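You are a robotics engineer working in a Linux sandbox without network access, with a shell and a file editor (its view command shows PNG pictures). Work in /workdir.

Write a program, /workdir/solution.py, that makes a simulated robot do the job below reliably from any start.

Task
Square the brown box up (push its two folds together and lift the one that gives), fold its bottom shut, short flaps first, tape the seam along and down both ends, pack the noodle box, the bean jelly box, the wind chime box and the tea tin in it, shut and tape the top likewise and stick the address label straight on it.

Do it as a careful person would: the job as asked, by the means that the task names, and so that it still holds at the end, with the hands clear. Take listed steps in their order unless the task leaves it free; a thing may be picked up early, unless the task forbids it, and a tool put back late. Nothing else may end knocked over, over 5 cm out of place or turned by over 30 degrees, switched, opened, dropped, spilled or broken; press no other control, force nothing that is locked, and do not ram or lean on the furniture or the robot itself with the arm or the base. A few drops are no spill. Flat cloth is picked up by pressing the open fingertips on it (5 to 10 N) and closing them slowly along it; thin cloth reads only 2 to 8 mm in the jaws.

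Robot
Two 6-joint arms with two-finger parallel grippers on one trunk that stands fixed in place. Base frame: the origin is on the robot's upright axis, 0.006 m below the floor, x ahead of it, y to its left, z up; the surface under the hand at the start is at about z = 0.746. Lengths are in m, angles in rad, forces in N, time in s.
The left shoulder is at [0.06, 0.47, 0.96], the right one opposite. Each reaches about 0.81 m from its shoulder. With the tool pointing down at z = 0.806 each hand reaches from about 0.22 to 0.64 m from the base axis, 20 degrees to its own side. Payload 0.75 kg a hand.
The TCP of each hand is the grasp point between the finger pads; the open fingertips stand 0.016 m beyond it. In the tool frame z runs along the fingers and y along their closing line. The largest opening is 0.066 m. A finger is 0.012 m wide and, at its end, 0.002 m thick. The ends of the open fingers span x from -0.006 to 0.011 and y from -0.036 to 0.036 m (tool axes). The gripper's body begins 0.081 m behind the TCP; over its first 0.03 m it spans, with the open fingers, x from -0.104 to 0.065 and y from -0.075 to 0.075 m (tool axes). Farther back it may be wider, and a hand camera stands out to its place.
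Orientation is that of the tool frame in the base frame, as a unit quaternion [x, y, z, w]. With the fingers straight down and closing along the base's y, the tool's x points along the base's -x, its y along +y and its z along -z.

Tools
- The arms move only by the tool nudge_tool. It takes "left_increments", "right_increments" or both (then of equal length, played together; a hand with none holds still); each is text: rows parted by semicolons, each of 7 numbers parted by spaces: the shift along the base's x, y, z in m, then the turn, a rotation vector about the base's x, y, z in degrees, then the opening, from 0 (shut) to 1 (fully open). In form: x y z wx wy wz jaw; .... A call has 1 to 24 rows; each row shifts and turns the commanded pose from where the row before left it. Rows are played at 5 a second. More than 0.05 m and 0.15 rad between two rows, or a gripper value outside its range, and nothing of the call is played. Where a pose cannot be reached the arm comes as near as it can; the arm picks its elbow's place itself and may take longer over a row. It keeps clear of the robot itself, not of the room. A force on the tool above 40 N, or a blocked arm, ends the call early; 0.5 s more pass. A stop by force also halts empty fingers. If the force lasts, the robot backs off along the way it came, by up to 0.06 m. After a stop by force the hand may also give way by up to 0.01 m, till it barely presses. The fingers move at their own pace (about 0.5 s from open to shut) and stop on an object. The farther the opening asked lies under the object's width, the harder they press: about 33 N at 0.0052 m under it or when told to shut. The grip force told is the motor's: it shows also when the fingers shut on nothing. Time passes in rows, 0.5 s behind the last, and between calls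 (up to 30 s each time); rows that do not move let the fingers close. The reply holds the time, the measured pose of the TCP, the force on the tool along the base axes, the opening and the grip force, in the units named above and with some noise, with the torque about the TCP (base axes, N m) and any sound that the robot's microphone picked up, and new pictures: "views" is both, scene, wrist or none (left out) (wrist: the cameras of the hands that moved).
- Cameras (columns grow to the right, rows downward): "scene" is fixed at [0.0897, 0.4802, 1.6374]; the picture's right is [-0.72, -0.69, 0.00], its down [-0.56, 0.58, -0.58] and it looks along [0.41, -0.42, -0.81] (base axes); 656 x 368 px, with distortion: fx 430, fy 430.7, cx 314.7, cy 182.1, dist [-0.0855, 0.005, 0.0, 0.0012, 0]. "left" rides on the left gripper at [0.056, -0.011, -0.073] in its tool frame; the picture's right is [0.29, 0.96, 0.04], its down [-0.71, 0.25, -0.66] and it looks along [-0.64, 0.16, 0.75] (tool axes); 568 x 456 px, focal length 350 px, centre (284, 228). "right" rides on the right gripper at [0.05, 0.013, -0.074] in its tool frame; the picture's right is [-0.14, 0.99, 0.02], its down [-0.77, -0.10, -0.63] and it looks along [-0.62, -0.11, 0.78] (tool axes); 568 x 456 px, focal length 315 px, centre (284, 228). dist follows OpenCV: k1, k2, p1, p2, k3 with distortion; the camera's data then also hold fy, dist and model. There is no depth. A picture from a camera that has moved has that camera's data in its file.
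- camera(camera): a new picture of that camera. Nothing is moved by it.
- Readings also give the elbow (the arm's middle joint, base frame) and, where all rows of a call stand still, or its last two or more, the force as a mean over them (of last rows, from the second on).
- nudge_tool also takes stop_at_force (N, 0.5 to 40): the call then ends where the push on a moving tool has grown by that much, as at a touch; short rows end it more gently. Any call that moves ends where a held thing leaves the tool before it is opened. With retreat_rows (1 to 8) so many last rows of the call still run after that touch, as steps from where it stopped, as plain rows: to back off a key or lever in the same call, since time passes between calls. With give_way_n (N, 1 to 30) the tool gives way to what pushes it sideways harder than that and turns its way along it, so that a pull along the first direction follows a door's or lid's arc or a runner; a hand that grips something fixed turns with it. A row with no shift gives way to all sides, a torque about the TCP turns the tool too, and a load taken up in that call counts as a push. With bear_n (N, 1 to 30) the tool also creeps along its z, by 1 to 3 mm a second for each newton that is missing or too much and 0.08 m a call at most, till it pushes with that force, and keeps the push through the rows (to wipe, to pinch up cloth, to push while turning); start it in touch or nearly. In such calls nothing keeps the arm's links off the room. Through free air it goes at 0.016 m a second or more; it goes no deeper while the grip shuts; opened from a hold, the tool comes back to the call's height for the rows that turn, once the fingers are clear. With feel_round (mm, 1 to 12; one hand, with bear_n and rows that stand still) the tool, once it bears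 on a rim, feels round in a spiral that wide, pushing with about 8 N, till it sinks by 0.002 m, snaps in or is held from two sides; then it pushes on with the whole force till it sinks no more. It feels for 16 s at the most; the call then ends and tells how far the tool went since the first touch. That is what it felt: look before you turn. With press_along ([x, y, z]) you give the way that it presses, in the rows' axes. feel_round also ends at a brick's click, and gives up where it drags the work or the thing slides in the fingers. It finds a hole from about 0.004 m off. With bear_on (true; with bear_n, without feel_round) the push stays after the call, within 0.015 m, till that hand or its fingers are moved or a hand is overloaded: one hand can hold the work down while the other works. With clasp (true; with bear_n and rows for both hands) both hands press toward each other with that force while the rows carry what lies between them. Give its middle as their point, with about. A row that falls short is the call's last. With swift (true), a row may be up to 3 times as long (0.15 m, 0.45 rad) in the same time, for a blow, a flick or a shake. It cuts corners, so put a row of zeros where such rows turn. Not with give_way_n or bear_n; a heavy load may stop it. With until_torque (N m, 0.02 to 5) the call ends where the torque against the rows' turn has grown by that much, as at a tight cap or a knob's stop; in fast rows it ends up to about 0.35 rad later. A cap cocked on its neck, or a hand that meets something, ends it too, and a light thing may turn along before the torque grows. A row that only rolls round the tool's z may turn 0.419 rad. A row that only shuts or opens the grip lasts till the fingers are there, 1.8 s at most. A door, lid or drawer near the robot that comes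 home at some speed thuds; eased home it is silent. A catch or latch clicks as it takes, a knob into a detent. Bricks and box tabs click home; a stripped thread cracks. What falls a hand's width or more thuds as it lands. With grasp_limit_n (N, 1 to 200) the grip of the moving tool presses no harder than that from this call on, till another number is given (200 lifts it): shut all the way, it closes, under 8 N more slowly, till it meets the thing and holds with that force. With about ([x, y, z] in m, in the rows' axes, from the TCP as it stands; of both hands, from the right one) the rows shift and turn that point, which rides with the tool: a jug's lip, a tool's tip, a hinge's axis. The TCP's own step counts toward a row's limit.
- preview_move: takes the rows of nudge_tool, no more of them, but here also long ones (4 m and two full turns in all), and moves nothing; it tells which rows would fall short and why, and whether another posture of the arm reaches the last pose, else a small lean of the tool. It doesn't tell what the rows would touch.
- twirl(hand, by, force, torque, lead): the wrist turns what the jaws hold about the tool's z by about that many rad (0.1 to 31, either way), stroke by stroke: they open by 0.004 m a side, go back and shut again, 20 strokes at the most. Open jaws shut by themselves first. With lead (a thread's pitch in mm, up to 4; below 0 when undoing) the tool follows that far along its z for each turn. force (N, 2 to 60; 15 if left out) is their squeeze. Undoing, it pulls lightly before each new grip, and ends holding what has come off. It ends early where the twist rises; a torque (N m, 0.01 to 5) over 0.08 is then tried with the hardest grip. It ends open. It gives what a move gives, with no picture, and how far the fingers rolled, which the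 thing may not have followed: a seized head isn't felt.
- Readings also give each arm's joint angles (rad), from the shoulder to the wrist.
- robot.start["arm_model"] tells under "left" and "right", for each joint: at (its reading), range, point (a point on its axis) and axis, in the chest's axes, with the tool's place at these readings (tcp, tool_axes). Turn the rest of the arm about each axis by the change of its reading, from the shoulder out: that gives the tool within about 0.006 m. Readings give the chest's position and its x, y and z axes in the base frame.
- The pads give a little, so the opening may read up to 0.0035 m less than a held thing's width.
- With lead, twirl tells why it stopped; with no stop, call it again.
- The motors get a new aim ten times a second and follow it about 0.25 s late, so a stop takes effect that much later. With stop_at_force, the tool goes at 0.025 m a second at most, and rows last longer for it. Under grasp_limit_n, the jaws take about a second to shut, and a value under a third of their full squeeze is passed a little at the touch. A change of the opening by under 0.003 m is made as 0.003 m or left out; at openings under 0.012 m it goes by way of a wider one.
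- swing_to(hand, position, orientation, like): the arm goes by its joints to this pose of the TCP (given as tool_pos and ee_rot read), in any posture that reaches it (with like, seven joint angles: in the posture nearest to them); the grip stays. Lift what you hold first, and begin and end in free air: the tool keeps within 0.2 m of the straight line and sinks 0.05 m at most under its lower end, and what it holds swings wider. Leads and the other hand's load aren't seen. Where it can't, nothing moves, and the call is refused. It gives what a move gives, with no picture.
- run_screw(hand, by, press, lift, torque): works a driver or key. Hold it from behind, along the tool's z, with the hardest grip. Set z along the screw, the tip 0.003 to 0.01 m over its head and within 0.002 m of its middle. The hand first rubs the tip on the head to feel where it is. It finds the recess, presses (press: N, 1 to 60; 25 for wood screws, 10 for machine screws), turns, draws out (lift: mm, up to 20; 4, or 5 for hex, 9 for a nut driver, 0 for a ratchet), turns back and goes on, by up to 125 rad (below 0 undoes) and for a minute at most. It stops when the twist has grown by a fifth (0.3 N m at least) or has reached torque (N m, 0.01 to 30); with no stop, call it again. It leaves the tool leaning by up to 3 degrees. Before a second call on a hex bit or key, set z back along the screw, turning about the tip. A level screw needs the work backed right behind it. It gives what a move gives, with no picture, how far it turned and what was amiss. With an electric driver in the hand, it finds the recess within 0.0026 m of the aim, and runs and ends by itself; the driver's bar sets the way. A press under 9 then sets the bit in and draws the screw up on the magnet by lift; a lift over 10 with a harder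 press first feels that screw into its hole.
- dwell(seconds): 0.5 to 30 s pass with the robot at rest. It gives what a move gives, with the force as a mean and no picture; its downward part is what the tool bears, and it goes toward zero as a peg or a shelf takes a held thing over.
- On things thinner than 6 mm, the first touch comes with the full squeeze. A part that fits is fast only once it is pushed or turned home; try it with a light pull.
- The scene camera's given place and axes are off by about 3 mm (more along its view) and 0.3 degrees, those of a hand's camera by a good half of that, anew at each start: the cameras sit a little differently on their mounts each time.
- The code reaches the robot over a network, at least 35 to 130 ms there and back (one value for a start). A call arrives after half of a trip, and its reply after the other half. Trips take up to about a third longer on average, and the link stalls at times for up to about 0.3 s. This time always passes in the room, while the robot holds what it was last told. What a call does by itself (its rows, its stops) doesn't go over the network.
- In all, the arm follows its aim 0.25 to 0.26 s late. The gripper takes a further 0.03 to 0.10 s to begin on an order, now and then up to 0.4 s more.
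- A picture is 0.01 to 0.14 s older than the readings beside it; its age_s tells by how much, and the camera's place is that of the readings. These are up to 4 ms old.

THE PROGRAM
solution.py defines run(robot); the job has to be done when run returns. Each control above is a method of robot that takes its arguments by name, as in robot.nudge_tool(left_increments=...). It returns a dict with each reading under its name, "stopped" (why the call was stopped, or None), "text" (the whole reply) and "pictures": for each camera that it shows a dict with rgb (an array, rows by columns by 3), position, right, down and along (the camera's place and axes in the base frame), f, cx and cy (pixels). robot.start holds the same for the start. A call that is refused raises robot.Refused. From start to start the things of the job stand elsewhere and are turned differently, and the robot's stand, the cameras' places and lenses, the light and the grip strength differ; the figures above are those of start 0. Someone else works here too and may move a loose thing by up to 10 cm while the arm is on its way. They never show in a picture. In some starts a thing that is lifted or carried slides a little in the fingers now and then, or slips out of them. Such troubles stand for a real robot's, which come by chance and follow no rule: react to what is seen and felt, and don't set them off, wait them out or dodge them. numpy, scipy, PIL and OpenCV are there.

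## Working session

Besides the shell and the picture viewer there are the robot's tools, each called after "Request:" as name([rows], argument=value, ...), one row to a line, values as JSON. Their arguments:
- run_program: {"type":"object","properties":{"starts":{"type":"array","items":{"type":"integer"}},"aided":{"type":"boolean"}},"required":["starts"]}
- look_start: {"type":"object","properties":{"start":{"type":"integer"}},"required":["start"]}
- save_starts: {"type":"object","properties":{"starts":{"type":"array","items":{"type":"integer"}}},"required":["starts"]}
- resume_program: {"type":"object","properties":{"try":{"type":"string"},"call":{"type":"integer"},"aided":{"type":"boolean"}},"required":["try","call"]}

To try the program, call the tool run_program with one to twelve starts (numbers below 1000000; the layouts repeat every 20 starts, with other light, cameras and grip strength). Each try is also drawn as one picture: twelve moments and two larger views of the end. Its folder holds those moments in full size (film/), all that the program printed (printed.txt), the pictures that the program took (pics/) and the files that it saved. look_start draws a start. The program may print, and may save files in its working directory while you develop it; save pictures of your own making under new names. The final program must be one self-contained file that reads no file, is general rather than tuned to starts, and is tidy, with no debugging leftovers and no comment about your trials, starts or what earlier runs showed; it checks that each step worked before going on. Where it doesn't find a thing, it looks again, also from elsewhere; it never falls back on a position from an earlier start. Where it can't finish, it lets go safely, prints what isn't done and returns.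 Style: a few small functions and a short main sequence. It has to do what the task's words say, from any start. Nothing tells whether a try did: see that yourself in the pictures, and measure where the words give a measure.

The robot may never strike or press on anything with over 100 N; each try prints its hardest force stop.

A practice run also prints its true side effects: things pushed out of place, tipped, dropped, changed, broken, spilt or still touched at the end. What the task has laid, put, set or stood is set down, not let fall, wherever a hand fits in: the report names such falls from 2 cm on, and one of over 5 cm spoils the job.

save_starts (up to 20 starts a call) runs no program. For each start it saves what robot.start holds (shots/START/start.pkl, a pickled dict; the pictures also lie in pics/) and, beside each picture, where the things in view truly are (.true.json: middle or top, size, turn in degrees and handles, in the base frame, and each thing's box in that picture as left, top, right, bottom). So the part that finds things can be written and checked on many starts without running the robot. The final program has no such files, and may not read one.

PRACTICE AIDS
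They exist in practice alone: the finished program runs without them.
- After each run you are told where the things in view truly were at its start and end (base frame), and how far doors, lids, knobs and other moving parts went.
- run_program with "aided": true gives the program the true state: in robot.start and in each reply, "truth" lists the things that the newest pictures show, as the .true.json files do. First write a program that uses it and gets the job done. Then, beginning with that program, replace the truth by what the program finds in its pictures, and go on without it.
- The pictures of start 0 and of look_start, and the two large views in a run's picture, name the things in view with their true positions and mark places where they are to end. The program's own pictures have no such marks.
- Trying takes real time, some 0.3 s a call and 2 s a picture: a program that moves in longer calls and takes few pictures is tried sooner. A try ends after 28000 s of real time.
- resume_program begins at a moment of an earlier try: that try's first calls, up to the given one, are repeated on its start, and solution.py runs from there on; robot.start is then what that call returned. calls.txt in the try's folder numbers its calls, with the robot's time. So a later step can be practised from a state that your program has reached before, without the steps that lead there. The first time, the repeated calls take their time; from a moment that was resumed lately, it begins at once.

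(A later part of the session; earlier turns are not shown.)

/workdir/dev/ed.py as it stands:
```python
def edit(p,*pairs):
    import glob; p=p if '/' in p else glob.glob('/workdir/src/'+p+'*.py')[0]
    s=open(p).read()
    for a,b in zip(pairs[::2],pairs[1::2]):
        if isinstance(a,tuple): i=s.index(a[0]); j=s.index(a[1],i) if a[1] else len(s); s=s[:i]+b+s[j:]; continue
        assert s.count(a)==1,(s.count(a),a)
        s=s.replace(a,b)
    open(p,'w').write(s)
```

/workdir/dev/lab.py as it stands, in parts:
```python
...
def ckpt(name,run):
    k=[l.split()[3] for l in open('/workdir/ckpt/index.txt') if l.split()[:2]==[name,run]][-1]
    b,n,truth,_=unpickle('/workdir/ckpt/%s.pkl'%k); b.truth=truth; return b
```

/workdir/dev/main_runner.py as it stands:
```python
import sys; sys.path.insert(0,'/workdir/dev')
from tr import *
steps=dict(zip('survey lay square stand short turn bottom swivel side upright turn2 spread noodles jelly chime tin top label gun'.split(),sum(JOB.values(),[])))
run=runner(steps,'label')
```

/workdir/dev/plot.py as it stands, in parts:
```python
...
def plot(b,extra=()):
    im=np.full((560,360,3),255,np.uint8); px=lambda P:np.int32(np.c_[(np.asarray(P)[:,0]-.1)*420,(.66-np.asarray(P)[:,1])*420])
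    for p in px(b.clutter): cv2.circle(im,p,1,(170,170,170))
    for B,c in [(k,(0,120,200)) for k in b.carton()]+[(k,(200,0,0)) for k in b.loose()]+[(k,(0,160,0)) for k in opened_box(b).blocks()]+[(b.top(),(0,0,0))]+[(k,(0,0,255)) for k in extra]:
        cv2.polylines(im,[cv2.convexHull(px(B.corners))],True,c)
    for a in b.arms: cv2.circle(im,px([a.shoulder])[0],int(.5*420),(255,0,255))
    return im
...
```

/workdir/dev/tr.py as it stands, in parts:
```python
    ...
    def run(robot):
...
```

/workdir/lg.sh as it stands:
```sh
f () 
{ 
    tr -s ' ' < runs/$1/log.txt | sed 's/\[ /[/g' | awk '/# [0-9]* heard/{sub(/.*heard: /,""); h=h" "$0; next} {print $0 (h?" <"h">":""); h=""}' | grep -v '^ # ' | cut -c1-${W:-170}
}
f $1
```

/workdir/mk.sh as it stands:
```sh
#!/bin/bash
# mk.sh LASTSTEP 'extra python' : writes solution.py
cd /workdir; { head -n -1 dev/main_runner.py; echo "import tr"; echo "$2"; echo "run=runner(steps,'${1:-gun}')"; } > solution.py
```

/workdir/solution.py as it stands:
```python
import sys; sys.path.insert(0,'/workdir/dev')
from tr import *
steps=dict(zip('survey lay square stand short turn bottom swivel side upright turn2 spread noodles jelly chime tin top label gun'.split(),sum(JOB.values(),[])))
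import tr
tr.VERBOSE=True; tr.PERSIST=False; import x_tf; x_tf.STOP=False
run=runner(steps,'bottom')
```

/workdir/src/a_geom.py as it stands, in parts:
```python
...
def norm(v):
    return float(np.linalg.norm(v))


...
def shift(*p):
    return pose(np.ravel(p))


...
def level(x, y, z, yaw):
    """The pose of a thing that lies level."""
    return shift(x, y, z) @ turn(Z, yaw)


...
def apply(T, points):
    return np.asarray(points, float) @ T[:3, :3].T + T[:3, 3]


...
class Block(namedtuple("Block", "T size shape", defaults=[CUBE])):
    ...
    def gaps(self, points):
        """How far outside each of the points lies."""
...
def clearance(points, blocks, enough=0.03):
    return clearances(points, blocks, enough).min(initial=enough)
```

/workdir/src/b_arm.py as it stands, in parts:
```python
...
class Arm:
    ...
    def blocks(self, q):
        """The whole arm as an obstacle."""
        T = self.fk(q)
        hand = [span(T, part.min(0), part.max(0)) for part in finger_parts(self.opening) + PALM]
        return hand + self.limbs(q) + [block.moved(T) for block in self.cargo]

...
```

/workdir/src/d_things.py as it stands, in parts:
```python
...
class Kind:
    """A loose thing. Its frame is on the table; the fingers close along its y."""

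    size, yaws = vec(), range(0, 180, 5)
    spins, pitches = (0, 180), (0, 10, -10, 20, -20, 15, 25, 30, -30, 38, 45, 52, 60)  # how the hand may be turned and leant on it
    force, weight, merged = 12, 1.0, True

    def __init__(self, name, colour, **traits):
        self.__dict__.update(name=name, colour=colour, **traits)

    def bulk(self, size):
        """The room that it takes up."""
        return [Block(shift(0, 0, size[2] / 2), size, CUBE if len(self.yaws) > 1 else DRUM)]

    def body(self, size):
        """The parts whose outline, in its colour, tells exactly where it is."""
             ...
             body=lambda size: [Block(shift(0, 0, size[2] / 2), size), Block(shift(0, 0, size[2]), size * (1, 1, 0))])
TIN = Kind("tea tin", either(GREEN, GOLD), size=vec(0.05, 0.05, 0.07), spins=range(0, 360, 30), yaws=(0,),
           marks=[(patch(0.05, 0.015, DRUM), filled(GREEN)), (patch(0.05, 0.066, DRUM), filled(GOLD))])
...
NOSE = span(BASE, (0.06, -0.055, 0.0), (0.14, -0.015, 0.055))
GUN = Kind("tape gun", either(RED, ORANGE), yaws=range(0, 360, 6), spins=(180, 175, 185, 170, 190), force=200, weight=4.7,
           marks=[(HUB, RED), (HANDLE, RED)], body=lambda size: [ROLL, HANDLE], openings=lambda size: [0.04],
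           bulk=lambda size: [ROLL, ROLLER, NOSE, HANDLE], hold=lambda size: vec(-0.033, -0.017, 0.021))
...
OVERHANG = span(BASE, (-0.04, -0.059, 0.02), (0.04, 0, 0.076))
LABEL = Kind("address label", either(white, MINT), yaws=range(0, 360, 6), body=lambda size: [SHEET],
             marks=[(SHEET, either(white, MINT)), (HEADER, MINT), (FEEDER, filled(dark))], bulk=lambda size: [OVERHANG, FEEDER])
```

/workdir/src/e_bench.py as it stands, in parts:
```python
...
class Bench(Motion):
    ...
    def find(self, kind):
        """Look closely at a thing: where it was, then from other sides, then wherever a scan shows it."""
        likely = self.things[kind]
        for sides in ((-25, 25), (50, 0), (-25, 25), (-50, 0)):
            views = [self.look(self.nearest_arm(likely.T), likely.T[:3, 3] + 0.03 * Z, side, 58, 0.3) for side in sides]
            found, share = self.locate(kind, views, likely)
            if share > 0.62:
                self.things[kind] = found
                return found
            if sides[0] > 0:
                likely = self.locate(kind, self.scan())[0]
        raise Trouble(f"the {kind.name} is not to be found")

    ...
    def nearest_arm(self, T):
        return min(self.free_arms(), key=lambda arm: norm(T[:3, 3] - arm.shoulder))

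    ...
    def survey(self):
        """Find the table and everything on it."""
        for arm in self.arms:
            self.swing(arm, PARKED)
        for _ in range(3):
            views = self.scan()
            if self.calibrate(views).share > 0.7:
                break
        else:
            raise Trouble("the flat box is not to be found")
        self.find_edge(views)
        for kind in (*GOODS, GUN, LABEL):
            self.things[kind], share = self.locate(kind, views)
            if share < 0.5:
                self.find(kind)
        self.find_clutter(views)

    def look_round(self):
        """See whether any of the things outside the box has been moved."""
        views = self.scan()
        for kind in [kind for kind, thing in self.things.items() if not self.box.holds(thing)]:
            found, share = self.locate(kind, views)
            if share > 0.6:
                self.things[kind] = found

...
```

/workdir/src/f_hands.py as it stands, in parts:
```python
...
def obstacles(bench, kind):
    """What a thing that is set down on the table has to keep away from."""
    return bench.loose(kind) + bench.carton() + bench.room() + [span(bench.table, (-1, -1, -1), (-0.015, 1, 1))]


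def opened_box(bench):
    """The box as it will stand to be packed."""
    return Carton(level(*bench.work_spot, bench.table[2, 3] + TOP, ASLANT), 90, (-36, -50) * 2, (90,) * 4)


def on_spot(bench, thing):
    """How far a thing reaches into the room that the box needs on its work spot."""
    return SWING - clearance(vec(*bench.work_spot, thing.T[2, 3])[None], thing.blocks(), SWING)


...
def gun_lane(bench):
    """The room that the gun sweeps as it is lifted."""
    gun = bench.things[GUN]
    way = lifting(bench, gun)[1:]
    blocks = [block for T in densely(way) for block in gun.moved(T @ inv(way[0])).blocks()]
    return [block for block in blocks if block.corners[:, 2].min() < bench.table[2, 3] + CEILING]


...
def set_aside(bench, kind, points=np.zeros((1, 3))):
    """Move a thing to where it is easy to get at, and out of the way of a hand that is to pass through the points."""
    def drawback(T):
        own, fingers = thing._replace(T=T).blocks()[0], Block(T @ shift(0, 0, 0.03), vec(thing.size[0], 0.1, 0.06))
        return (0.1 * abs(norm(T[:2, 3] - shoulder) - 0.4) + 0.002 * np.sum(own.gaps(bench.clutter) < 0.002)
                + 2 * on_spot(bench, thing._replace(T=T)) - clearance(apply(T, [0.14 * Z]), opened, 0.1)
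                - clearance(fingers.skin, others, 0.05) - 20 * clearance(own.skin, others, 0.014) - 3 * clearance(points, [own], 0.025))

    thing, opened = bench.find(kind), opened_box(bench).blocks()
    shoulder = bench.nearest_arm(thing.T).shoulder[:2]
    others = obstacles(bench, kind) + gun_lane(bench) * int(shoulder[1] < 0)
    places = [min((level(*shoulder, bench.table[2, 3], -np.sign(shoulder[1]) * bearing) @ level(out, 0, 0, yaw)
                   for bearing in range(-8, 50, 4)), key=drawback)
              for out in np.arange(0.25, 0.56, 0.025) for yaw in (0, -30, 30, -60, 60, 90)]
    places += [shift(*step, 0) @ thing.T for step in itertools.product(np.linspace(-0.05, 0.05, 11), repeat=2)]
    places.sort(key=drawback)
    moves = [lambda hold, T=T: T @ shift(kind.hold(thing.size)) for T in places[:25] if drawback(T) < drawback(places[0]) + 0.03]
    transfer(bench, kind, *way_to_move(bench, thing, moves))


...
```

View /workdir/tmp/a.png

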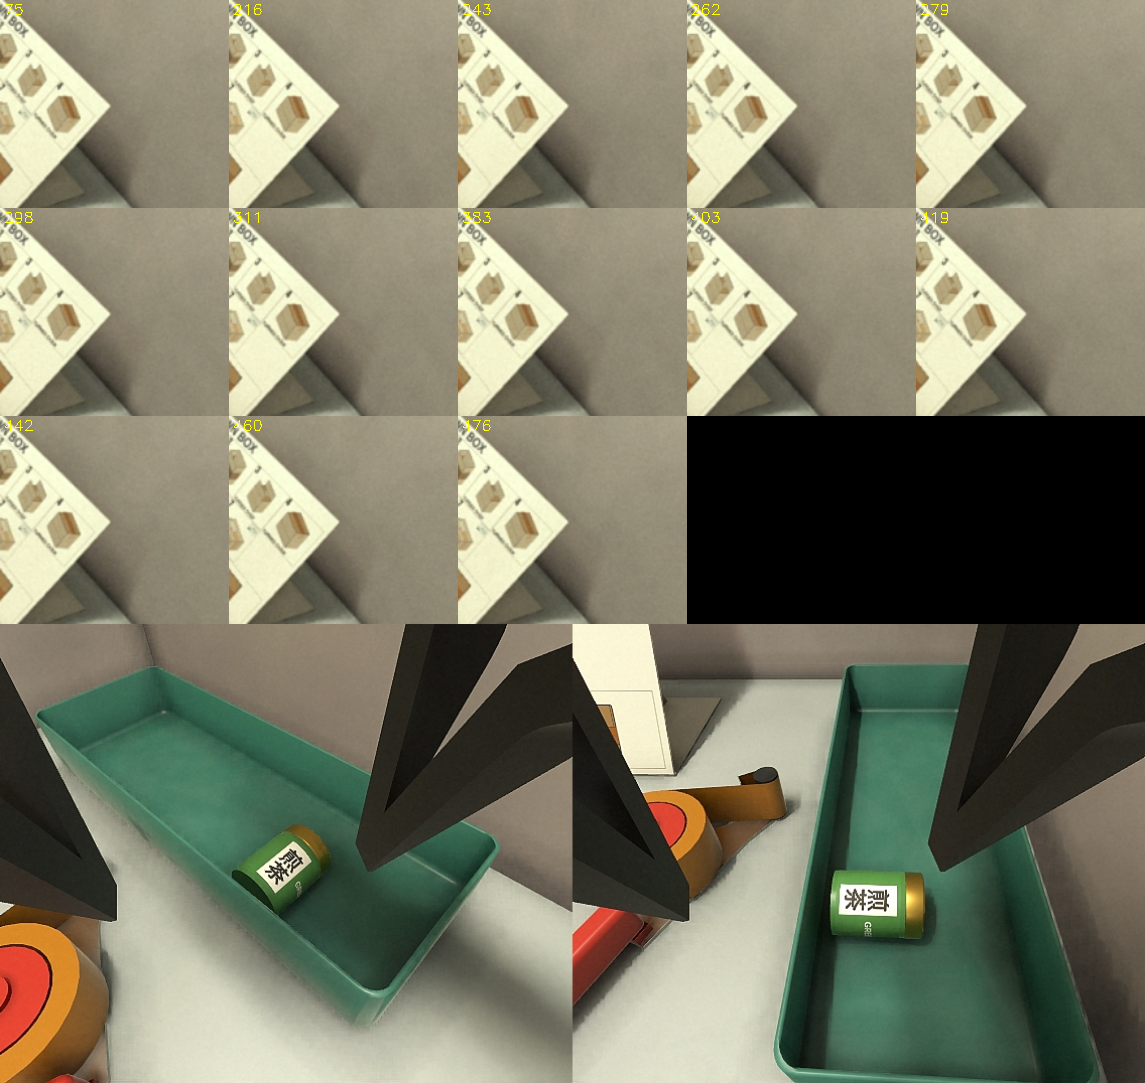

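```bash
cd /workdir && cat dev/plot.py; cat dev/dry.py; cat src/j_main.py
```

```text
import sys; sys.path.insert(0,'/workdir/dev')
from tr import *
def plot(b,extra=()):
    im=np.full((560,360,3),255,np.uint8); px=lambda P:np.int32(np.c_[(np.asarray(P)[:,0]-.1)*420,(.66-np.asarray(P)[:,1])*420])
    for p in px(b.clutter): cv2.circle(im,p,1,(170,170,170))
    for B,c in [(k,(0,120,200)) for k in b.carton()]+[(k,(200,0,0)) for k in b.loose()]+[(k,(0,160,0)) for k in opened_box(b).blocks()]+[(b.top(),(0,0,0))]+[(k,(0,0,255)) for k in extra]:
        cv2.polylines(im,[cv2.convexHull(px(B.corners))],True,c)
    for a in b.arms: cv2.circle(im,px([a.shoulder])[0],int(.5*420),(255,0,255))
    return im
if __name__=='__main__':
    ims=[plot(unpickle(f'/workdir/tmp/dry/{n}.pkl')[0]) for n in sys.argv[1:]]
    cv2.imwrite('/workdir/tmp/a.png',np.hstack(ims))
"""Kinematics-only run with true places: python3 dev/dry.py first last [layouts]"""
import sys,os,time; sys.path.insert(0,'/workdir/dev'); sys.path.insert(0,'/workdir')
os.makedirs('/workdir/tmp/dry',exist_ok=True); os.chdir('/workdir/tmp/dry')
import lab; from data import *
import solution, tr; tr.TRACE.clear()
tr.log=lambda *a: OUT.append(' '.join(map(str,a)).strip()); tr.VERBOSE='-v' in sys.argv; args=[a for a in sys.argv[1:] if a!='-v']
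class Fake:
    class Refused(Exception): pass
    def __init__(s,start): s.start=start; s.state=dict(start); s.t=0; s.n=0; s.truth={}
    def out(s,dt):
        s.t+=dt; s.n+=1
        for a in s.b.arms:
            s.state[a.name+'_joint angles']=np.insert(a.wanted,2,0); s.state[a.name+'_gripper_width']=a.opening; s.state[a.name+'_grasp_force']=22
            if a.opening==0:
                for t in s.b.things.values():
                    if norm(apply(t.T,t.kind.hold(t.size) if t.kind is not LABEL else (0,0,9))-apply(a.aim,TIP[:3,3]))<.035: s.state[a.name+'_gripper_width']=t.blocks()[-1].size[1]
                if a.cargo: s.state[a.name+'_gripper_width']=a.width
        return dict(s.state,text='',stopped=None)
    def swing_to(s,**k): return s.out(2)
    def nudge_tool(s,**k): return s.out(.6+max(v.count(';')+1 for v in k.values() if isinstance(v,str))/5)
    def dwell(s,seconds): return s.out(seconds)
Bench.snap=lambda b,arm=None: None
Bench.locate=lambda b,kind,views,near=None:(b.things[kind],1)
Bench.refine=lambda b,t,*a:(t,1)
def fb(b,**k):
    for a in b.free_arms():
        b.look(a,b.box.T[:3,3],0,45,.38)
    return b.box
Bench.find_box=fb
if os.path.exists('/workdir/dev/dry_more.py'): exec(open('/workdir/dev/dry_more.py').read())
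names=list(solution.steps); QUIET=[]
CACHE=args[0][0]=='+'; args[0]=args[0].lstrip('+')
if ':' in args[0]: first,args[0]=args[0].split(':'); QUIET=names[:names.index(first)]
if 'square' in QUIET: solution.steps['square']=lambda b: setattr(b,'box',lying_carton(*(apply(b.box.T,(.1,0,0))[:2]*(0,1)+(b.work_spot[0],0)),b.table[2,3],yaw_of(b.box.T),90))
SURVEYS={int(l.split()[1].split('start')[1])%20:l.split()[1] for l in open('/workdir/ckpt/index.txt') if l.startswith('survey')}
for s in map(int,args[1:] or range(20)):
    OUT=[]; f=Fake(pickle.load(open(f'/workdir/shots/{s%20}/start.pkl','rb'))); b=f.b=Bench(f); t0=time.time(); o=ckpt('survey',SURVEYS[s%20]); M=BASE
    if s>=20 or os.environ.get('SEED'):
        g=np.random.default_rng(s+1000*int(os.environ.get('SEED',0))); M=turn(Z,g.uniform(-7,6))@shift(g.uniform(.21,.37),g.uniform(-.02,.02),g.uniform(.73,.752))@inv(o.table); OUT.append('edge %.2f'%(M@o.table)[0,3])
    b.box=o.box.at(M@o.box.T); b.table=M@o.table; b.things={k:t.moved(M) for k,t in o.things.items()}; b.clutter=apply(M,o.clutter)
    for a in b.arms: b.swing(a,PARKED)
    try:
        if CACHE: name='load'; b,f.state=unpickle(f'{s}_{QUIET[-1]}.pkl'); b.robot=f; f.b=b
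        for name in names[len(QUIET) if CACHE else 1:names.index(args[0])+1]:
            k=len(OUT); solution.steps[name](b)
            b.robot=None; dump((b,{k:v for k,v in f.state.items() if k!='pictures'}),f'{s}_{name}.pkl'); b.robot=f
            OUT[:]=[o for o in OUT if not o.startswith(('>',)+('aside','to [','by [','bring','slide')*(not tr.VERBOSE))]
            if len(OUT)>k: OUT.insert(k,f'[{name}]')
            if name in QUIET and name!='lay': del OUT[k:]
    except Exception as e: OUT.append(f'FAIL [{name}] {e} @'+'>'.join(x.name for x in traceback.extract_tb(e.__traceback__) if '/src/' in x.filename))
    print(s,'t=%.0f cpu=%.0f'%(f.t,time.time()-t0),' | '.join(OUT),flush=True)
# ---------------------------------------------------------------- the job

def seal_bottom(bench):
    fold_long_flaps(bench)
    tape_seam(bench)


def seal_top(bench):
    shut_top(bench)
    tape_seam(bench)


def withdraw(bench):
    """Put back what the hands hold, and take them clear of the work."""
    for arm in bench.arms[::-1]:
        if arm.held and arm.width > 0.01:
            bench.go(arm, raised(arm.aim, 0.04), speed=0.05)
            if arm.held.kind is GUN:
                put_gun(bench)
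            else:
                T = bench.things[arm.held.kind].T @ inv(arm.held.T)
                put(bench, arm, [over(arm, T, ABOVE), raised(T, 0.04), T], OPEN)
        let_go(bench, arm)
    for arm in bench.arms:
        with suppress(Trouble):
            bench.park(arm)


def find_box_anew(bench, likely):
    for box in likely:
        with suppress(Trouble):
            bench.box = box
            return bench.find_box(corner=12, flaps=8)
    raise Trouble("the box is not to be found")


def persist(bench, step):
    """Take a step. Where it does not work, let go, look at the box again and begin the step anew."""
    before = bench.box
    for last in (False, False, True):
        try:
            return step(bench)
        except Trouble:
            withdraw(bench)
            if last:
                raise
            if before:
                find_box_anew(bench, [bench.box, before])
                bench.look_round()


JOB = {
    "finding the things": [Bench.survey],
    "squaring the box up": [lay_out_goods, square_up],
    "folding and taping the bottom": [stand_up, fold_short_flaps, turn_aslant, seal_bottom],
    "turning the box over": [turn_across, lay_on_side, set_upright, turn_aslant, spread_flaps],
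    **{"packing the " + kind.name: [partial(again, attempt=partial(pack, kind=kind))] for kind in GOODS},
    "shutting and taping the top": [seal_top],
    "sticking the label on": [stick_label],
    "putting the tape gun back": [partial(again, attempt=return_gun)],
}


def run(robot):
    bench, to_do = Bench(robot), list(JOB)
    try:
        while to_do:
            for step in JOB[to_do[0]]:
                persist(bench, step)
            to_do.pop(0)
        withdraw(bench)
    except Trouble as trouble:
        print(f"Stopped, because {trouble}. Not done: {', '.join(to_do) or 'nothing'}.")
```

```bash
cd /workdir && cat > dev/plots.py <<'E'
"""plots.py name run..."""
import sys; sys.path.insert(0,'/workdir/dev')
from plot import *
ims=[]
for r in sys.argv[2:]:
    b=ckpt(sys.argv[1],r); im=plot(b,gun_lane(b)[::5]); cv2.putText(im,r,(2,12),0,.4,(0,0,0)); ims.append(im)
ims+=[im*0]*(-len(ims)%5 if len(ims)>5 else 0)
cv2.imwrite('/workdir/tmp/a.png',np.vstack([np.hstack(ims[i:i+5]) for i in range(0,len(ims),5)]))
E
python3 dev/plots.py pushed 159_start36 159_start34 159_start38 159_start25 159_start22; sed -n '/^def lay_out_goods/,/^def is_awk/p' src/g_box.py | head -30
```

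```text
def lay_out_goods(bench):
    """While the box is still flat, move the goods that could hardly be got at once it stands open."""
    flat = bench.box
    for kind in GOODS:
        bench.box = opened_box(bench)
        _, plan = way_to_move(bench, bench.things[kind], places_in_box(bench, bench.things[kind]))
        bench.box = flat
        if plan.cost > 1.3 or on_spot(bench, bench.things[kind]) > 0:
            again(bench, set_aside, kind)


def pack(bench, kind):
    for last in (False, True):
        thing = bench.find(kind)
        arm, plan = way_to_move(bench, thing, places_in_box(bench, thing))
        if plan.cost < 1.6 or last:
            break
        set_aside(bench, kind)
    transfer(bench, kind, arm, plan)
    view = bench.look(arm, bench.things[kind].T[:3, 3], 0, 62, 0.33)
    bench.things[kind], share = bench.refine(bench.things[kind], [view], 0.001)
    if not bench.find_box(flaps=3).holds(bench.things[kind]) or share < 0.25:
        found, share = bench.locate(kind, bench.scan())
        if share > 0.5 and not bench.box.holds(found):
            bench.things[kind] = found
            raise Missed(f"the {kind.name} is not in the box")


def span_short_flaps(bench):
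    """Fold the short flaps of the full box, and leave the left hand spanning the gap between them."""
```

View /workdir/tmp/a.png

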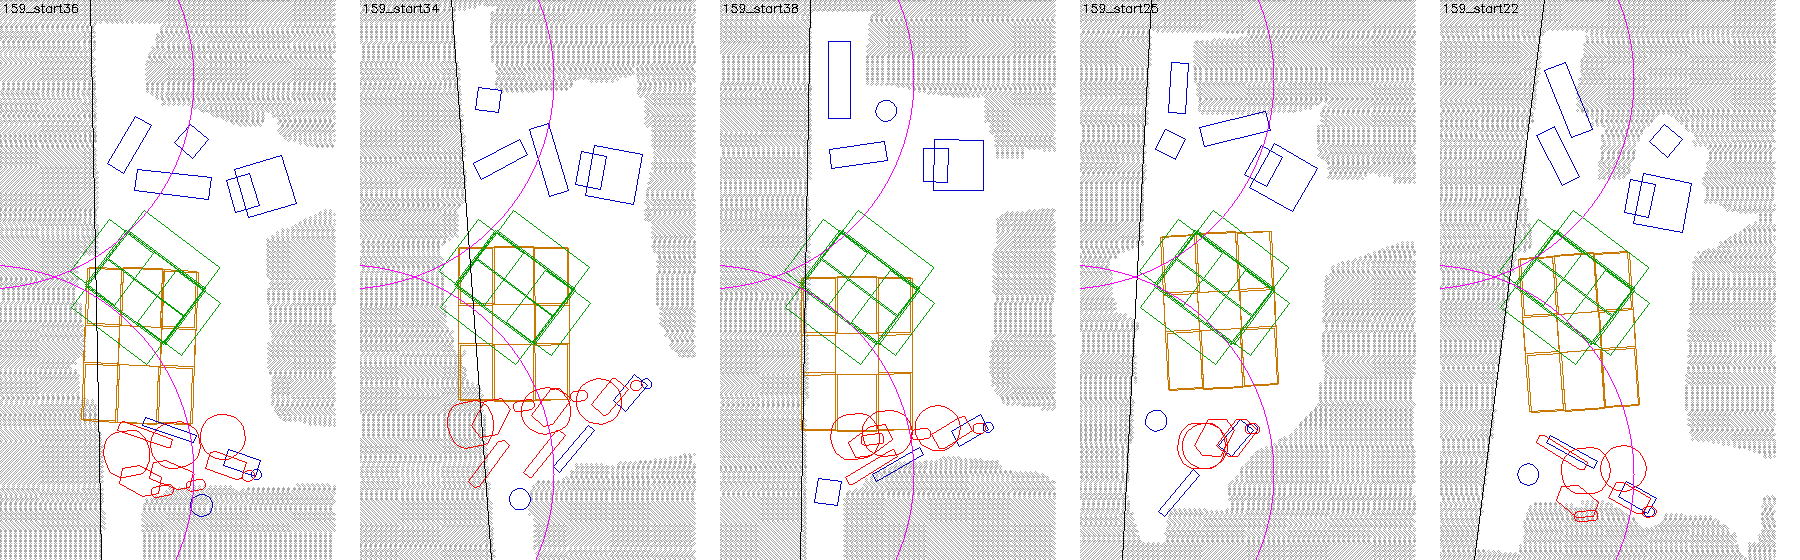

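```bash
cd /workdir/dev && cat > /tmp/e.py <<'E'
from ed import edit
edit('f', ("        return (0.1 * abs(norm(T[:2, 3] - shoulder)","    places += [shift(*step, 0)"),
'''        return (0.1 * abs(norm(T[:2, 3] - shoulder) - 0.4) + 2 * on_spot(bench, thing._replace(T=T))
                + 3e-5 * np.sum(own.gaps(bench.clutter) < 0.002) / np.prod(thing.size[:2])
                - clearance(apply(T, [0.14 * Z]), opened, 0.1) - clearance(fingers.skin, others, 0.05)
                - 20 * clearance(own.skin, others, 0.014) - 3 * clearance(own.skin, lane, 0.014) - 3 * clearance(points, [own], 0.025))

    thing, opened, others = bench.find(kind), opened_box(bench).blocks(), obstacles(bench, kind)
    arm = bench.nearest_arm(thing.T)
    shoulder, lane = arm.shoulder[:2], gun_lane(bench) * (arm is bench.right)
    places = [min((level(*shoulder, bench.table[2, 3], arm.sign * bearing) @ level(out, 0, 0, yaw)
                   for bearing in range(-20, 50, 4)), key=drawback)
              for out in np.arange(0.25, 0.56, 0.025) for yaw in (0, -30, 30, -60, 60, 90)]
''')
edit('d', "    force, weight, merged = 12, 1.0, True\n","    force, weight, merged = 12, 1.0, True\n    enough = 0.62  # so much of its outline has to agree with the pictures\n",
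 "spins=range(0, 360, 30), yaws=(0,),","spins=range(0, 360, 30), yaws=(0,), enough=0.45,",
 "force=200, weight=4.7,\n           marks=","force=200, weight=4.7,\n           enough=0.45, marks=",
 "yaws=range(0, 360, 6), body=lambda size: [SHEET],","yaws=range(0, 360, 6), body=lambda size: [SHEET], enough=0.5,")
edit('e',"            if share > 0.62:\n","            if share > kind.enough:\n","            if share > 0.6:\n","            if share > kind.enough:\n",
 "            if share < 0.5:\n                self.find(kind)","            if share < kind.enough:\n                self.find(kind)")
E
PYTHONPATH=. python3 /tmp/e.py; cd ..; W=120 ./lg.sh 159_start25 | grep -B1 -A1 'address' | head -20; ls runs/159_start25/*addr*; cat src/a_geom.py | sed -n '/^class Block/,$p'
```

```text
 locate tape [1 0 1] 0.69 
 locate address [-183 -832 -153] 0.26 
 locate address [-191 -848 -153] 0.20 near
 locate address [-200 -851 -150] 0.13 near
 locate address [-1 1 0] 0.87 
 locate address [-1 1 0] 0.92 near
CKPT survey 159_start25 106 t=154
--
 locate tape [0 0 0] 0.68 
 locate address [-1 1 0] 0.90 
 > hold [0.001 -0. 0. ]
--
 locate tape [0 0 0] 0.67 
 locate address [-1 1 0] 0.89 
 > hold [0.001 -0. 0.001]
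runs/159_start25/fit_062_address.pkl
runs/159_start25/fit_068_address.pkl
runs/159_start25/fit_074_address.pkl
runs/159_start25/fit_105_address.pkl
class Blocked(Trouble):
    """An arm was stopped on its way."""


class Missed(Trouble):
    """A thing was not where the hand went for it, or did not stay in the fingers."""


# ---------------------------------------------------------------- geometry

X, Y, Z = np.eye(3)
BASE = np.eye(4)
CUBE = np.array(list(itertools.product((-0.5, 0.5), repeat=3)))
DRUM = np.array([(np.cos(a) / 2, np.sin(a) / 2, z) for z in (-0.5, 0.5) for a in np.arange(24) * np.pi / 12])


def vec(*values):
    return np.array(values, float)


def norm(v):
    return float(np.linalg.norm(v))


def unit(v):
    return np.asarray(v, float) / norm(v)


def sin(degrees):
    return np.sin(np.radians(degrees))


def cos(degrees):
    return np.cos(np.radians(degrees))


def wrap(degrees, period=360):
    return (degrees + period / 2) % period - period / 2


def rot(rotation_vector):
    return cv2.Rodrigues(np.asarray(rotation_vector, float))[0]


def rotvec(T):
    return Rotation.from_matrix(T[:3, :3]).as_rotvec()


def pose(p, R=BASE[:3, :3]):
    T = np.eye(4)
    T[:3, :3], T[:3, 3] = R, p
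    return T


def shift(*p):
    return pose(np.ravel(p))


def turn(axis, degrees):
    return pose(0, rot(axis * np.radians(degrees)))


def level(x, y, z, yaw):
    """The pose of a thing that lies level."""
    return shift(x, y, z) @ turn(Z, yaw)


def yaw_of(T):
    return float(np.degrees(np.arctan2(T[1, 0], T[0, 0])))


def inv(T):
    return pose(-T[:3, :3].T @ T[:3, 3], T[:3, :3].T)


def apply(T, points):
    return np.asarray(points, float) @ T[:3, :3].T + T[:3, 3]


def pointing(p, z, y):
    """The pose at p with its z axis along z and its y axis as near to y as can be."""
    z = unit(z)
    x = unit(np.cross(y, z))
    return pose(p, np.column_stack([x, np.cross(z, x), z]))


def blend(A, B, t):
    return pose(A[:3, 3] * (1 - t) + B[:3, 3] * t, rot(rotvec(B @ inv(A)) * t) @ A[:3, :3])


def apart(A, B):
    """Distance and angle (rad) between two poses."""
    return vec(norm(A[:3, 3] - B[:3, 3]), np.arccos(np.clip((np.sum(A[:3, :3] * B[:3, :3]) - 1) / 2, -1, 1)))


def densely(way):
    """The poses of a way, and more between them."""
    return [blend(A, B, t) for A, B in zip(way, way[1:])
            for t in np.linspace(0, 1, int(apart(A, B)[0] / 0.035) + 1, endpoint=False)] + [way[-1]]


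class Block(namedtuple("Block", "T size shape", defaults=[CUBE])):
    """A cuboid or a cylinder, centred on its pose."""

    @property
    def corners(self):
        return apply(self.T, self.shape * self.size)

    @property
    def skin(self):
        return skin(self.corners) if len(self.shape) == len(CUBE) else self.corners

    def moved(self, T):
        return self._replace(T=T @ self.T)

    def gaps(self, points):
        """How far outside each of the points lies."""
        local = np.abs((points - self.T[:3, 3]) @ self.T[:3, :3]).T
        if len(self.shape) > len(CUBE):
            local[0], local[1] = np.hypot(local[0], local[1]), 0
        x, y, z = local - self.size[:, None] / 2
        return (np.sqrt(np.maximum(x, 0) ** 2 + np.maximum(y, 0) ** 2 + np.maximum(z, 0) ** 2)
                + np.minimum(np.maximum(np.maximum(x, y), z), 0))


def span(T, low, high, shape=CUBE):
    """The block between two opposite corners that are given in the frame T."""
    return Block(T @ shift(np.add(low, high) / 2), np.abs(np.subtract(high, low)), shape)


def skin(corners, spacing=0.012):
    """Points all over the faces of a body with eight corners."""
    counts = [int(norm(corners[k] - corners[0]) / spacing) + 2 for k in (4, 2, 1)]
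    grid = np.array(list(itertools.product(*(np.linspace(-1, 1, n) for n in counts))))
    grid = grid[np.abs(grid).max(1) > 0.999]
    return np.prod(0.5 + grid[:, None] * CUBE, axis=2) @ corners


def skins(blocks):
    return np.vstack([block.skin for block in blocks])


def clearances(points, blocks, enough=0.03):
    """The least gap between the points and each block; a gap over `enough` counts as that."""
    middle = points.mean(0, keepdims=True)
    reach = np.sqrt(np.square(points - middle).sum(1).max()) + enough
    return np.array([block.gaps(points).min(initial=enough) if block.gaps(middle) < reach else enough for block in blocks])


def clearance(points, blocks, enough=0.03):
    return clearances(points, blocks, enough).min(initial=enough)
```

```bash
cd /workdir && ./mk.sh && cat dry.sh && time ./dry.sh lay:gun 2>&1 | cut -c1-330
```

```text
#!/bin/bash
# all layouts on two processors
cd /workdir; export OMP_NUM_THREADS=1 OPENBLAS_NUM_THREADS=1
python3 dev/dry.py "$@" 0 1 2 3 4 5 6 7 8 9 > tmp/d0.txt 2>&1 & python3 dev/dry.py "$@" 10 11 12 13 14 15 16 17 18 19 > tmp/d1.txt 2>&1; wait; cat tmp/d0.txt tmp/d1.txt | sed 's/ q=\[[^]]*\];//g; s/plan //g; s/open=0.0/o/g; s/ d=0.[0-9]*//g; s/t=[0-9]* cpu=//; s/ | /|/g; s/strain/s/g; s/gap 30@0//g; s/card 30@0//g; s/the \([a-z]*\) hand has no room or no reach//' | cut -c1-${W:-400}
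0 44 
1 48 [chime]|left 1.10 o66 spin=0 pitc=10 roll=0 alon=0  (card 7@4 s 0.95@3/5 gap 23@4)|[tin]|right 0.75 o573 spin=0 pitc=25 roll=0 alon=0  (card 7@4 s 0.63@3/5 gap 17@4)
2 39 
3 54 [tin]|left 1.39 o583 spin=0 pitc=0 roll=0 alon=0  (card 1@4 s 0.60@3/5 )
4 42 [chime]|left 0.75 o66 spin=90 pitc=10 roll=0 alon=0  (card 8@4 s 0.80@3/5 gap 21@0)
5 48 [side]|left 0.89 o56 slan=75 (card 30@13 s 0.00@0/17 gap 4@15)|[chime]|left 0.75 o66 spin=0 pitc=10 roll=0 alon=0  (card 8@4 s 0.80@3/5 gap 24@4)
6 38 [chime]|left 0.87 o66 spin=0 pitc=10 roll=0 alon=0  (card 6@4 s 0.79@3/5 gap 23@4)
7 42 [upright]|left 1.05 o4 spin=1 lean=40 alon=0 (card 5@1 s 0.76@10/11 gap 4@9)|[chime]|left 0.98 o66 spin=0 pitc=10 roll=0 alon=0  (card 5@4 s 0.77@3/5 gap 23@4)
8 38 [chime]|left 0.96 o66 spin=90 pitc=10 roll=12 alon=0  (card 8@4 s 0.95@3/5 gap 19@1)|[tin]|right 0.89 o608 spin=0 pitc=25 roll=0 alon=0  (card 6@4 s 0.64@3/5 gap 17@4)
9 47 [chime]|left 0.81 o66 spin=0 pitc=10 roll=0 alon=0  (card 9@4 s 0.91@3/5 gap 16@1)|[tin]|right 0.74 o594 spin=0 pitc=25 roll=0 alon=0  (card 7@4 s 0.59@3/5 gap 15@4)
10 37 [bottom]|right 0.71 o4 spin=190 ( s 0.95@3/7 gap 6@1)|[chime]|left 0.77 o66 spin=0 pitc=10 roll=0 alon=0  (card 9@4 s 0.87@3/5 gap 23@4)
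11 43 [chime]|left 0.77 o66 spin=0 pitc=10 roll=0 alon=0  (card 7@4 s 0.78@3/5 gap 24@4)
12 39 [noodles]|left 0.88 o565 spin=180 pitc=20 roll=12 alon=0  (card 7@4 s 0.59@3/5 gap 16@1)|[jelly]|left 0.76 o503 spin=0 pitc=20 roll=-12 alon=0  (card 12@4 s 0.88@1/5 gap 3@4)|[chime]|left 0.85 o66 spin=0 pitc=10 roll=0 alon=0  (card 7@4 s 0.80@3/5 gap 25@4)
13 43 
14 45 [noodles]|left 1.00 o629 spin=180 pitc=25 roll=0 alon=0  (card 6@4 s 0.76@3/5 gap 6@1)|[jelly]|left 0.72 o517 spin=0 pitc=25 roll=0 alon=0  (card 10@4 s 0.84@3/5 gap 4@4)|[chime]|left 1.50 o66 spin=0 pitc=10 roll=0 alon=0  (card 8@4 s 1.18@3/5 gap 24@4)|[tin]|right 1.22 o6 spin=0 pitc=25 roll=0 alon=0  (card 6@4 s 0.90@3/5
15 44 [chime]|left 0.87 o66 spin=90 pitc=10 roll=0 alon=0  (card 7@4 s 0.81@3/5 gap 24@4)
16 42 [noodles]|left 0.75 o61 spin=180 pitc=20 roll=-12 alon=0  (card 9@4 s 0.80@3/5 gap 20@1)|[chime]|left 0.93 o66 spin=0 pitc=10 roll=0 alon=0  (card 9@4 s 0.99@3/5 gap 24@4)|[tin]|right 0.92 o603 spin=0 pitc=25 roll=0 alon=0  (card 6@4 s 0.70@3/5 gap 16@4)
17 60 [lay]|left 0.92 o59 spin=0 pitc=45 roll=0 alon=-0.033  (card 11@1 s 0.86@1/5 gap 16@1)|[chime]|left 0.75 o66 spin=0 pitc=10 roll=0 alon=0  (card 8@4 s 0.81@3/5 gap 22@4)|[tin]|right 0.74 o604 spin=0 pitc=20 roll=0 alon=0  (card 7@4 s 0.70@3/5 gap 19@4)
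18 59 [tin]|left 1.30 o589 spin=0 pitc=0 roll=0 alon=0  (card 2@4 s 0.50@3/5 gap 29@4)
19 38 [chime]|left 0.73 o66 spin=0 pitc=10 roll=0 alon=0  (card 8@4 s 0.79@3/5 gap 22@4)
real	7m28.674s
user	14m42.042s
sys	0m0.644s
```

```bash
cd /workdir
./mk.sh gun 'tr.VERBOSE=True'
```

```text
(no output)
```

Request:
run_program(starts=[22,36,26,27,25], aided=true)

```text
start 22: the program ran to its end; ended at 1348 s after 685 calls; force stops 0; side effects: none; picture: runs/163_start22/film.png
truly, at the start (base frame, m): noodle box middle [0.429, 0.162, 0.75], turned -95.0 degrees; brown box inside top [0.446, 0.001, 0.817], turned -111.0 degrees; bean jelly box middle [0.382, 0.294, 0.749], turned 29.0 degrees; wind chime box middle [0.638, 0.335, 0.762], turned 141.0 degrees; tea tin middle [0.292, -0.268, 0.768], turned -104.0 degrees; address label middle [0.606, 0.189, 0.808], turned -100.0 degrees; brown box left bottom flap middle [0.418, 0.049, 0.742], turned to 0.0 degrees (shut 90.0, open 0.0); brown box back bottom flap middle [0.345, -0.132, 0.745], turned to 0.0 degrees (shut 90.0, open 0.0); brown box front bottom flap middle [0.402, 0.017, 0.735], turned to 0.0 degrees (shut 90.0, open 0.0); brown box back wall middle [0.431, -0.164, 0.745], turned to 178.0 degrees (shut 90.0, open 0.0); brown box left wall middle [0.5, 0.018, 0.742], turned to 2.0 degrees (shut 90.0, open 0.0); brown box right wall middle [0.418, -0.197, 0.738], turned to 2.0 degrees (shut 90.0, open 0.0); label feeder middle [0.631, 0.185, 0.771], turned -100.0 degrees; brown box back top flap middle [0.516, -0.197, 0.745], turned to 0.0 degrees (shut 90.0, open 0.0); brown box right top flap middle [0.5, -0.228, 0.738], turned to -0.0 degrees (shut 90.0, open 0.0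); brown box left top flap middle [0.581, -0.013, 0.742], turned to 0.0 degrees (shut 90.0, open 0.0)
truly, at the end (base frame, m): brown box middle [0.471, 0.042, 0.786], turned -37.0 degrees; address label middle [0.397, -0.055, 0.838], turned -126.0 degrees; red tape gun middle [0.515, -0.448, 0.762], turned -27.0 degrees; magazine bundle middle [0.582, 0.486, 0.751], turned -96.0 degrees
truly, parts that move: brown box left bottom flap turns from 90 (shut) to 0 (open) degrees: 0 at the start, 0 to 147.8 on the way, 89.7 at the end; brown box back bottom flap turns from 90 (shut) to 0 (open) degrees: 0 at the start, -1.5 to 90.3 on the way, 90 at the end; brown box front bottom flap turns from 90 (shut) to 0 (open) degrees: 0 at the start, -1.5 to 90.3 on the way, 90 at the end; brown box back wall turns from 90 (shut) to 0 (open) degrees: 178 at the start, 45 to 178 on the way, 87.8 at the end; brown box left wall turns from 90 (shut) to 0 (open) degrees: 2 at the start, 2 to 135 on the way, 92.2 at the end; brown box right wall turns from 90 (shut) to 0 (open) degrees: 2 at the start, 2 to 135 on the way, 92.2 at the end; brown box back top flap turns from 90 (shut) to 0 (open) degrees: 0 at the start, -86.4 to 90.5 on the way, 90.2 at the end; brown box right top flap turns from 90 (shut) to 0 (open) degrees: -0 at the start, -65.3 to 100.4 on the way, 89.9 at the end

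start 36: the program ran to its end; ended at 1261 s after 656 calls; force stops 0; side effects: none; picture: runs/163_start36/film.png
truly, at the start (base frame, m): brown box middle [0.486, -0.022, 0.739], turned -100.0 degrees; noodle box middle [0.514, 0.217, 0.754], turned -97.0 degrees; brown box inside top [0.442, -0.014, 0.821], turned -100.0 degrees; bean jelly box middle [0.412, 0.313, 0.753], turned 148.0 degrees; wind chime box middle [0.56, 0.319, 0.766], turned 140.0 degrees; tea tin middle [0.379, -0.332, 0.772], turned -89.0 degrees; address label middle [0.709, 0.203, 0.813], turned -74.0 degrees; brown box left bottom flap middle [0.406, 0.028, 0.746], turned to 0.0 degrees (shut 90.0, open 0.0); brown box back bottom flap middle [0.367, -0.163, 0.749], turned to 0.0 degrees (shut 90.0, open 0.0); brown box front bottom flap middle [0.396, -0.005, 0.739], turned to 0.0 degrees (shut 90.0, open 0.0); brown box right bottom flap middle [0.364, -0.198, 0.742], turned to -0.0 degrees (shut 90.0, open 0.0); brown box left wall middle [0.492, 0.013, 0.746], turned to 2.0 degrees (shut 90.0, open 0.0); brown box back wall middle [0.457, -0.179, 0.749], turned to 178.0 degrees (shut 90.0, open 0.0); brown box left top flap middle [0.578, -0.003, 0.746], turned to 0.0 degrees (shut 90.0, open 0.0); brown box back top flap middle [0.547, -0.196, 0.749], turned to 0.0 degrees (shut 90.0, open 0.0); brown box front top flap middle [0.576, -0.039, 0.739], turned to 0.0 degrees (shut 90.0, open 0.0)
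truly, at the end (base frame, m): brown box middle [0.503, 0.035, 0.79], turned -38.0 degrees; address label middle [0.43, -0.058, 0.842], turned -126.0 degrees; magazine bundle middle [0.603, 0.488, 0.755], turned -112.0 degrees
truly, parts that move: brown box left bottom flap turns from 90 (shut) to 0 (open) degrees: 0 at the start, 0 to 147.5 on the way, 89.7 at the end; brown box back bottom flap turns from 90 (shut) to 0 (open) degrees: 0 at the start, -0.1 to 90.3 on the way, 90 at the end; brown box front bottom flap turns from 90 (shut) to 0 (open) degrees: 0 at the start, -0.4 to 90.3 on the way, 90 at the end; brown box right bottom flap turns from 90 (shut) to 0 (open) degrees: -0 at the start, -0 to 147.5 on the way, 89.7 at the end; brown box left wall turns from 90 (shut) to 0 (open) degrees: 2 at the start, 2 to 135 on the way, 92.2 at the end; brown box back wall turns from 90 (shut) to 0 (open) degrees: 178 at the start, 45 to 178 on the way, 87.8 at the end; brown box left top flap turns from 90 (shut) to 0 (open) degrees: 0 at the start, -64.9 to 102.8 on the way, 89.9 at the end; brown box back top flap turns from 90 (shut) to 0 (open) degrees: 0 at the start, -89.6 to 90.4 on the way, 90.2 at the end

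start 26: the program ran to its end; ended at 1425 s after 749 calls; force stops 1, the hardest at 40 N; side effects: none; picture: runs/163_start26/film.png
truly, at the start (base frame, m): brown box middle [0.363, -0.036, 0.739], turned -68.0 degrees; noodle box middle [0.386, 0.166, 0.753], turned -102.0 degrees; brown box inside top [0.321, -0.052, 0.821], turned -68.0 degrees; bean jelly box middle [0.357, 0.266, 0.752], turned -93.0 degrees; wind chime box middle [0.487, 0.321, 0.763], turned -152.0 degrees; tea tin middle [0.29, -0.351, 0.773], turned -87.0 degrees; address label middle [0.571, 0.174, 0.813], turned -101.0 degrees; brown box back bottom flap middle [0.337, -0.218, 0.749], turned to 0.0 degrees (shut 90.0, open 0.0); brown box back wall middle [0.422, -0.184, 0.749], turned to 178.0 degrees (shut 90.0, open 0.0); brown box front bottom flap middle [0.278, -0.069, 0.739], turned to 0.0 degrees (shut 90.0, open 0.0); brown box left wall middle [0.35, -0.003, 0.746], turned to 2.0 degrees (shut 90.0, open 0.0); brown box left top flap middle [0.431, 0.029, 0.746], turned to 0.0 degrees (shut 90.0, open 0.0); brown box left bottom flap middle [0.269, -0.035, 0.746], turned to 0.0 degrees (shut 90.0, open 0.0); brown box front top flap middle [0.448, -0.002, 0.739], turned to 0.0 degrees (shut 90.0, open 0.0); brown box back top flap middle [0.507, -0.151, 0.749], turned to 0.0 degrees (shut 90.0, open 0.0); label feeder middle [0.597, 0.169, 0.775], turned -101.0 degrees
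truly, at the end (base frame, m): brown box middle [0.466, 0.042, 0.79], turned -35.0 degrees; address label middle [0.404, -0.054, 0.843], turned -126.0 degrees; magazine bundle middle [0.455, 0.465, 0.754], turned -102.0 degrees; red tape gun middle [0.518, -0.473, 0.767], turned 22.0 degrees
truly, parts that move: brown box back bottom flap turns from 90 (shut) to 0 (open) degrees: 0 at the start, 0 to 90.3 on the way, 90.1 at the end; brown box back wall turns from 90 (shut) to 0 (open) degrees: 178 at the start, 45 to 178 on the way, 87.9 at the end; brown box front bottom flap turns from 90 (shut) to 0 (open) degrees: 0 at the start, 0 to 90.3 on the way, 90 at the end; brown box left wall turns from 90 (shut) to 0 (open) degrees: 2 at the start, 2 to 135 on the way, 92.1 at the end; brown box left top flap turns from 90 (shut) to 0 (open) degrees: 0 at the start, -64.8 to 106 on the way, 89.9 at the end; brown box left bottom flap turns from 90 (shut) to 0 (open) degrees: 0 at the start, 0 to 148.4 on the way, 89.7 at the end; brown box front top flap turns from 90 (shut) to 0 (open) degrees: 0 at the start, -91.5 to 90.3 on the way, 90.2 at the end; brown box back top flap turns from 90 (shut) to 0 (open) degrees: 0 at the start, -92.1 to 90.5 on the way, 90.2 at the end

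start 27: the program ran to its end; ended at 1296 s after 665 calls; force stops 0; side effects: none; picture: runs/163_start27/film.png
truly, at the start (base frame, m): brown box middle [0.408, 0.0, 0.734], turned -92.0 degrees; noodle box middle [0.359, 0.19, 0.747], turned -71.0 degrees; brown box inside top [0.363, 0.002, 0.815], turned -92.0 degrees; bean jelly box middle [0.491, 0.348, 0.746], turned 104.0 degrees; wind chime box middle [0.297, 0.438, 0.758], turned -158.0 degrees; tea tin middle [0.269, -0.338, 0.766], turned -99.0 degrees; address label middle [0.567, 0.223, 0.807], turned -92.0 degrees; brown box front bottom flap middle [0.317, 0.003, 0.734], turned to 0.0 degrees (shut 90.0, open 0.0); brown box left bottom flap middle [0.322, 0.038, 0.74], turned to 0.0 degrees (shut 90.0, open 0.0); brown box left wall middle [0.409, 0.035, 0.74], turned to 2.0 degrees (shut 90.0, open 0.0); brown box back bottom flap middle [0.31, -0.156, 0.743], turned to 0.0 degrees (shut 90.0, open 0.0); brown box back wall middle [0.401, -0.16, 0.743], turned to 178.0 degrees (shut 90.0, open 0.0); brown box right bottom flap middle [0.312, -0.192, 0.736], turned to -0.0 degrees (shut 90.0, open 0.0); brown box right wall middle [0.4, -0.195, 0.736], turned to 2.0 degrees (shut 90.0, open 0.0); brown box front top flap middle [0.499, -0.004, 0.734], turned to 0.0 degrees (shut 90.0, open 0.0); brown box left top flap middle [0.497, 0.031, 0.74], turned to 0.0 degrees (shut 90.0, open 0.0)
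truly, at the end (base frame, m): brown box middle [0.472, 0.03, 0.784], turned -37.0 degrees; address label middle [0.401, -0.058, 0.837], turned -127.0 degrees; red tape gun middle [0.463, -0.435, 0.761], turned -18.0 degrees; magazine bundle middle [0.509, 0.488, 0.75], turned -93.0 degrees
truly, parts that move: brown box front bottom flap turns from 90 (shut) to 0 (open) degrees: 0 at the start, 0 to 90.3 on the way, 90 at the end; brown box left bottom flap turns from 90 (shut) to 0 (open) degrees: 0 at the start, 0 to 148.2 on the way, 89.7 at the end; brown box left wall turns from 90 (shut) to 0 (open) degrees: 2 at the start, 2 to 135 on the way, 92.2 at the end; brown box back bottom flap turns from 90 (shut) to 0 (open) degrees: 0 at the start, 0 to 90.3 on the way, 90 at the end; brown box back wall turns from 90 (shut) to 0 (open) degrees: 178 at the start, 45 to 178 on the way, 87.8 at the end; brown box right bottom flap turns from 90 (shut) to 0 (open) degrees: -0 at the start, -0 to 144.9 on the way, 89.7 at the end; brown box right wall turns from 90 (shut) to 0 (open) degrees: 2 at the start, 2 to 135 on the way, 92.2 at the end; brown box front top flap turns from 90 (shut) to 0 (open) degrees: 0 at the start, -87.3 to 90.3 on the way, 90.2 at the end

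start 25: the program ran to its end; ended at 823 s after 535 calls; force stops 0; side effects: none; picture: runs/163_start25/film.png
truly, at the start (base frame, m): brown box middle [0.371, -0.024, 0.744], turned -70.0 degrees; noodle box middle [0.458, 0.28, 0.758], turned 175.0 degrees; brown box inside top [0.329, -0.039, 0.826], turned -70.0 degrees; bean jelly box middle [0.356, 0.148, 0.757], turned -86.0 degrees; wind chime box middle [0.318, 0.316, 0.768], turned -117.0 degrees; tea tin middle [0.279, -0.338, 0.776], turned -95.0 degrees; address label middle [0.564, 0.249, 0.818], turned -120.0 degrees; brown box front bottom flap middle [0.285, -0.055, 0.744], turned to 0.0 degrees (shut 90.0, open 0.0); brown box left bottom flap middle [0.277, -0.021, 0.751], turned to 0.0 degrees (shut 90.0, open 0.0); brown box left wall middle [0.359, 0.009, 0.751], turned to 2.0 degrees (shut 90.0, open 0.0); brown box back bottom flap middle [0.34, -0.205, 0.754], turned to 0.0 degrees (shut 90.0, open 0.0); brown box back wall middle [0.426, -0.174, 0.754], turned to 178.0 degrees (shut 90.0, open 0.0); brown box right bottom flap middle [0.356, -0.237, 0.747], turned to -0.0 degrees (shut 90.0, open 0.0); brown box right wall middle [0.438, -0.207, 0.747], turned to 2.0 degrees (shut 90.0, open 0.0); brown box front top flap middle [0.457, 0.007, 0.744], turned to 0.0 degrees (shut 90.0, open 0.0); brown box left top flap middle [0.441, 0.039, 0.751], turned to 0.0 degrees (shut 90.0, open 0.0)
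truly, at the end (base frame, m): noodle box middle [0.429, 0.31, 0.772], turned 154.0 degrees; brown box inside top [0.371, -0.002, 0.826], turned -93.0 degrees; bean jelly box middle [0.337, 0.45, 0.757], turned -5.0 degrees; wind chime box middle [0.318, 0.316, 0.768], turned -117.0 degrees; tea tin middle [0.279, -0.338, 0.776], turned -95.0 degrees; address label middle [0.564, 0.249, 0.818], turned -120.0 degrees; red tape gun middle [0.383, -0.434, 0.771], turned 50.0 degrees; magazine bundle middle [0.512, 0.474, 0.759], turned -85.0 degrees; brown box right bottom flap middle [0.318, -0.185, 0.784], turned to -0.0 degrees (shut 90.0, open 0.0)
truly, parts that move: brown box front bottom flap turns from 90 (shut) to 0 (open) degrees: 0 at the start, 0 to 0.9 on the way, 0.9 at the end; brown box left bottom flap turns from 90 (shut) to 0 (open) degrees: 0 at the start, 0 to 0.1 on the way, 0.1 at the end; brown box left wall turns from 90 (shut) to 0 (open) degrees: 2 at the start, 2 to 83.5 on the way, 29.9 at the end; brown box back bottom flap turns from 90 (shut) to 0 (open) degrees: 0 at the start, 0 to 0 on the way, 0 at the end; brown box back wall turns from 90 (shut) to 0 (open) degrees: 178 at the start, 96.5 to 178 on the way, 150.1 at the end; brown box right bottom flap turns from 90 (shut) to 0 (open) degrees: -0 at the start, -0 to -0 on the way, -0 at the end; brown box right wall turns from 90 (shut) to 0 (open) degrees: 2 at the start, 2 to 83.5 on the way, 29.9 at the end; brown box front top flap turns from 90 (shut) to 0 (open) degrees: 0 at the start, 0 to 1.1 on the way, 1.1 at the end
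```

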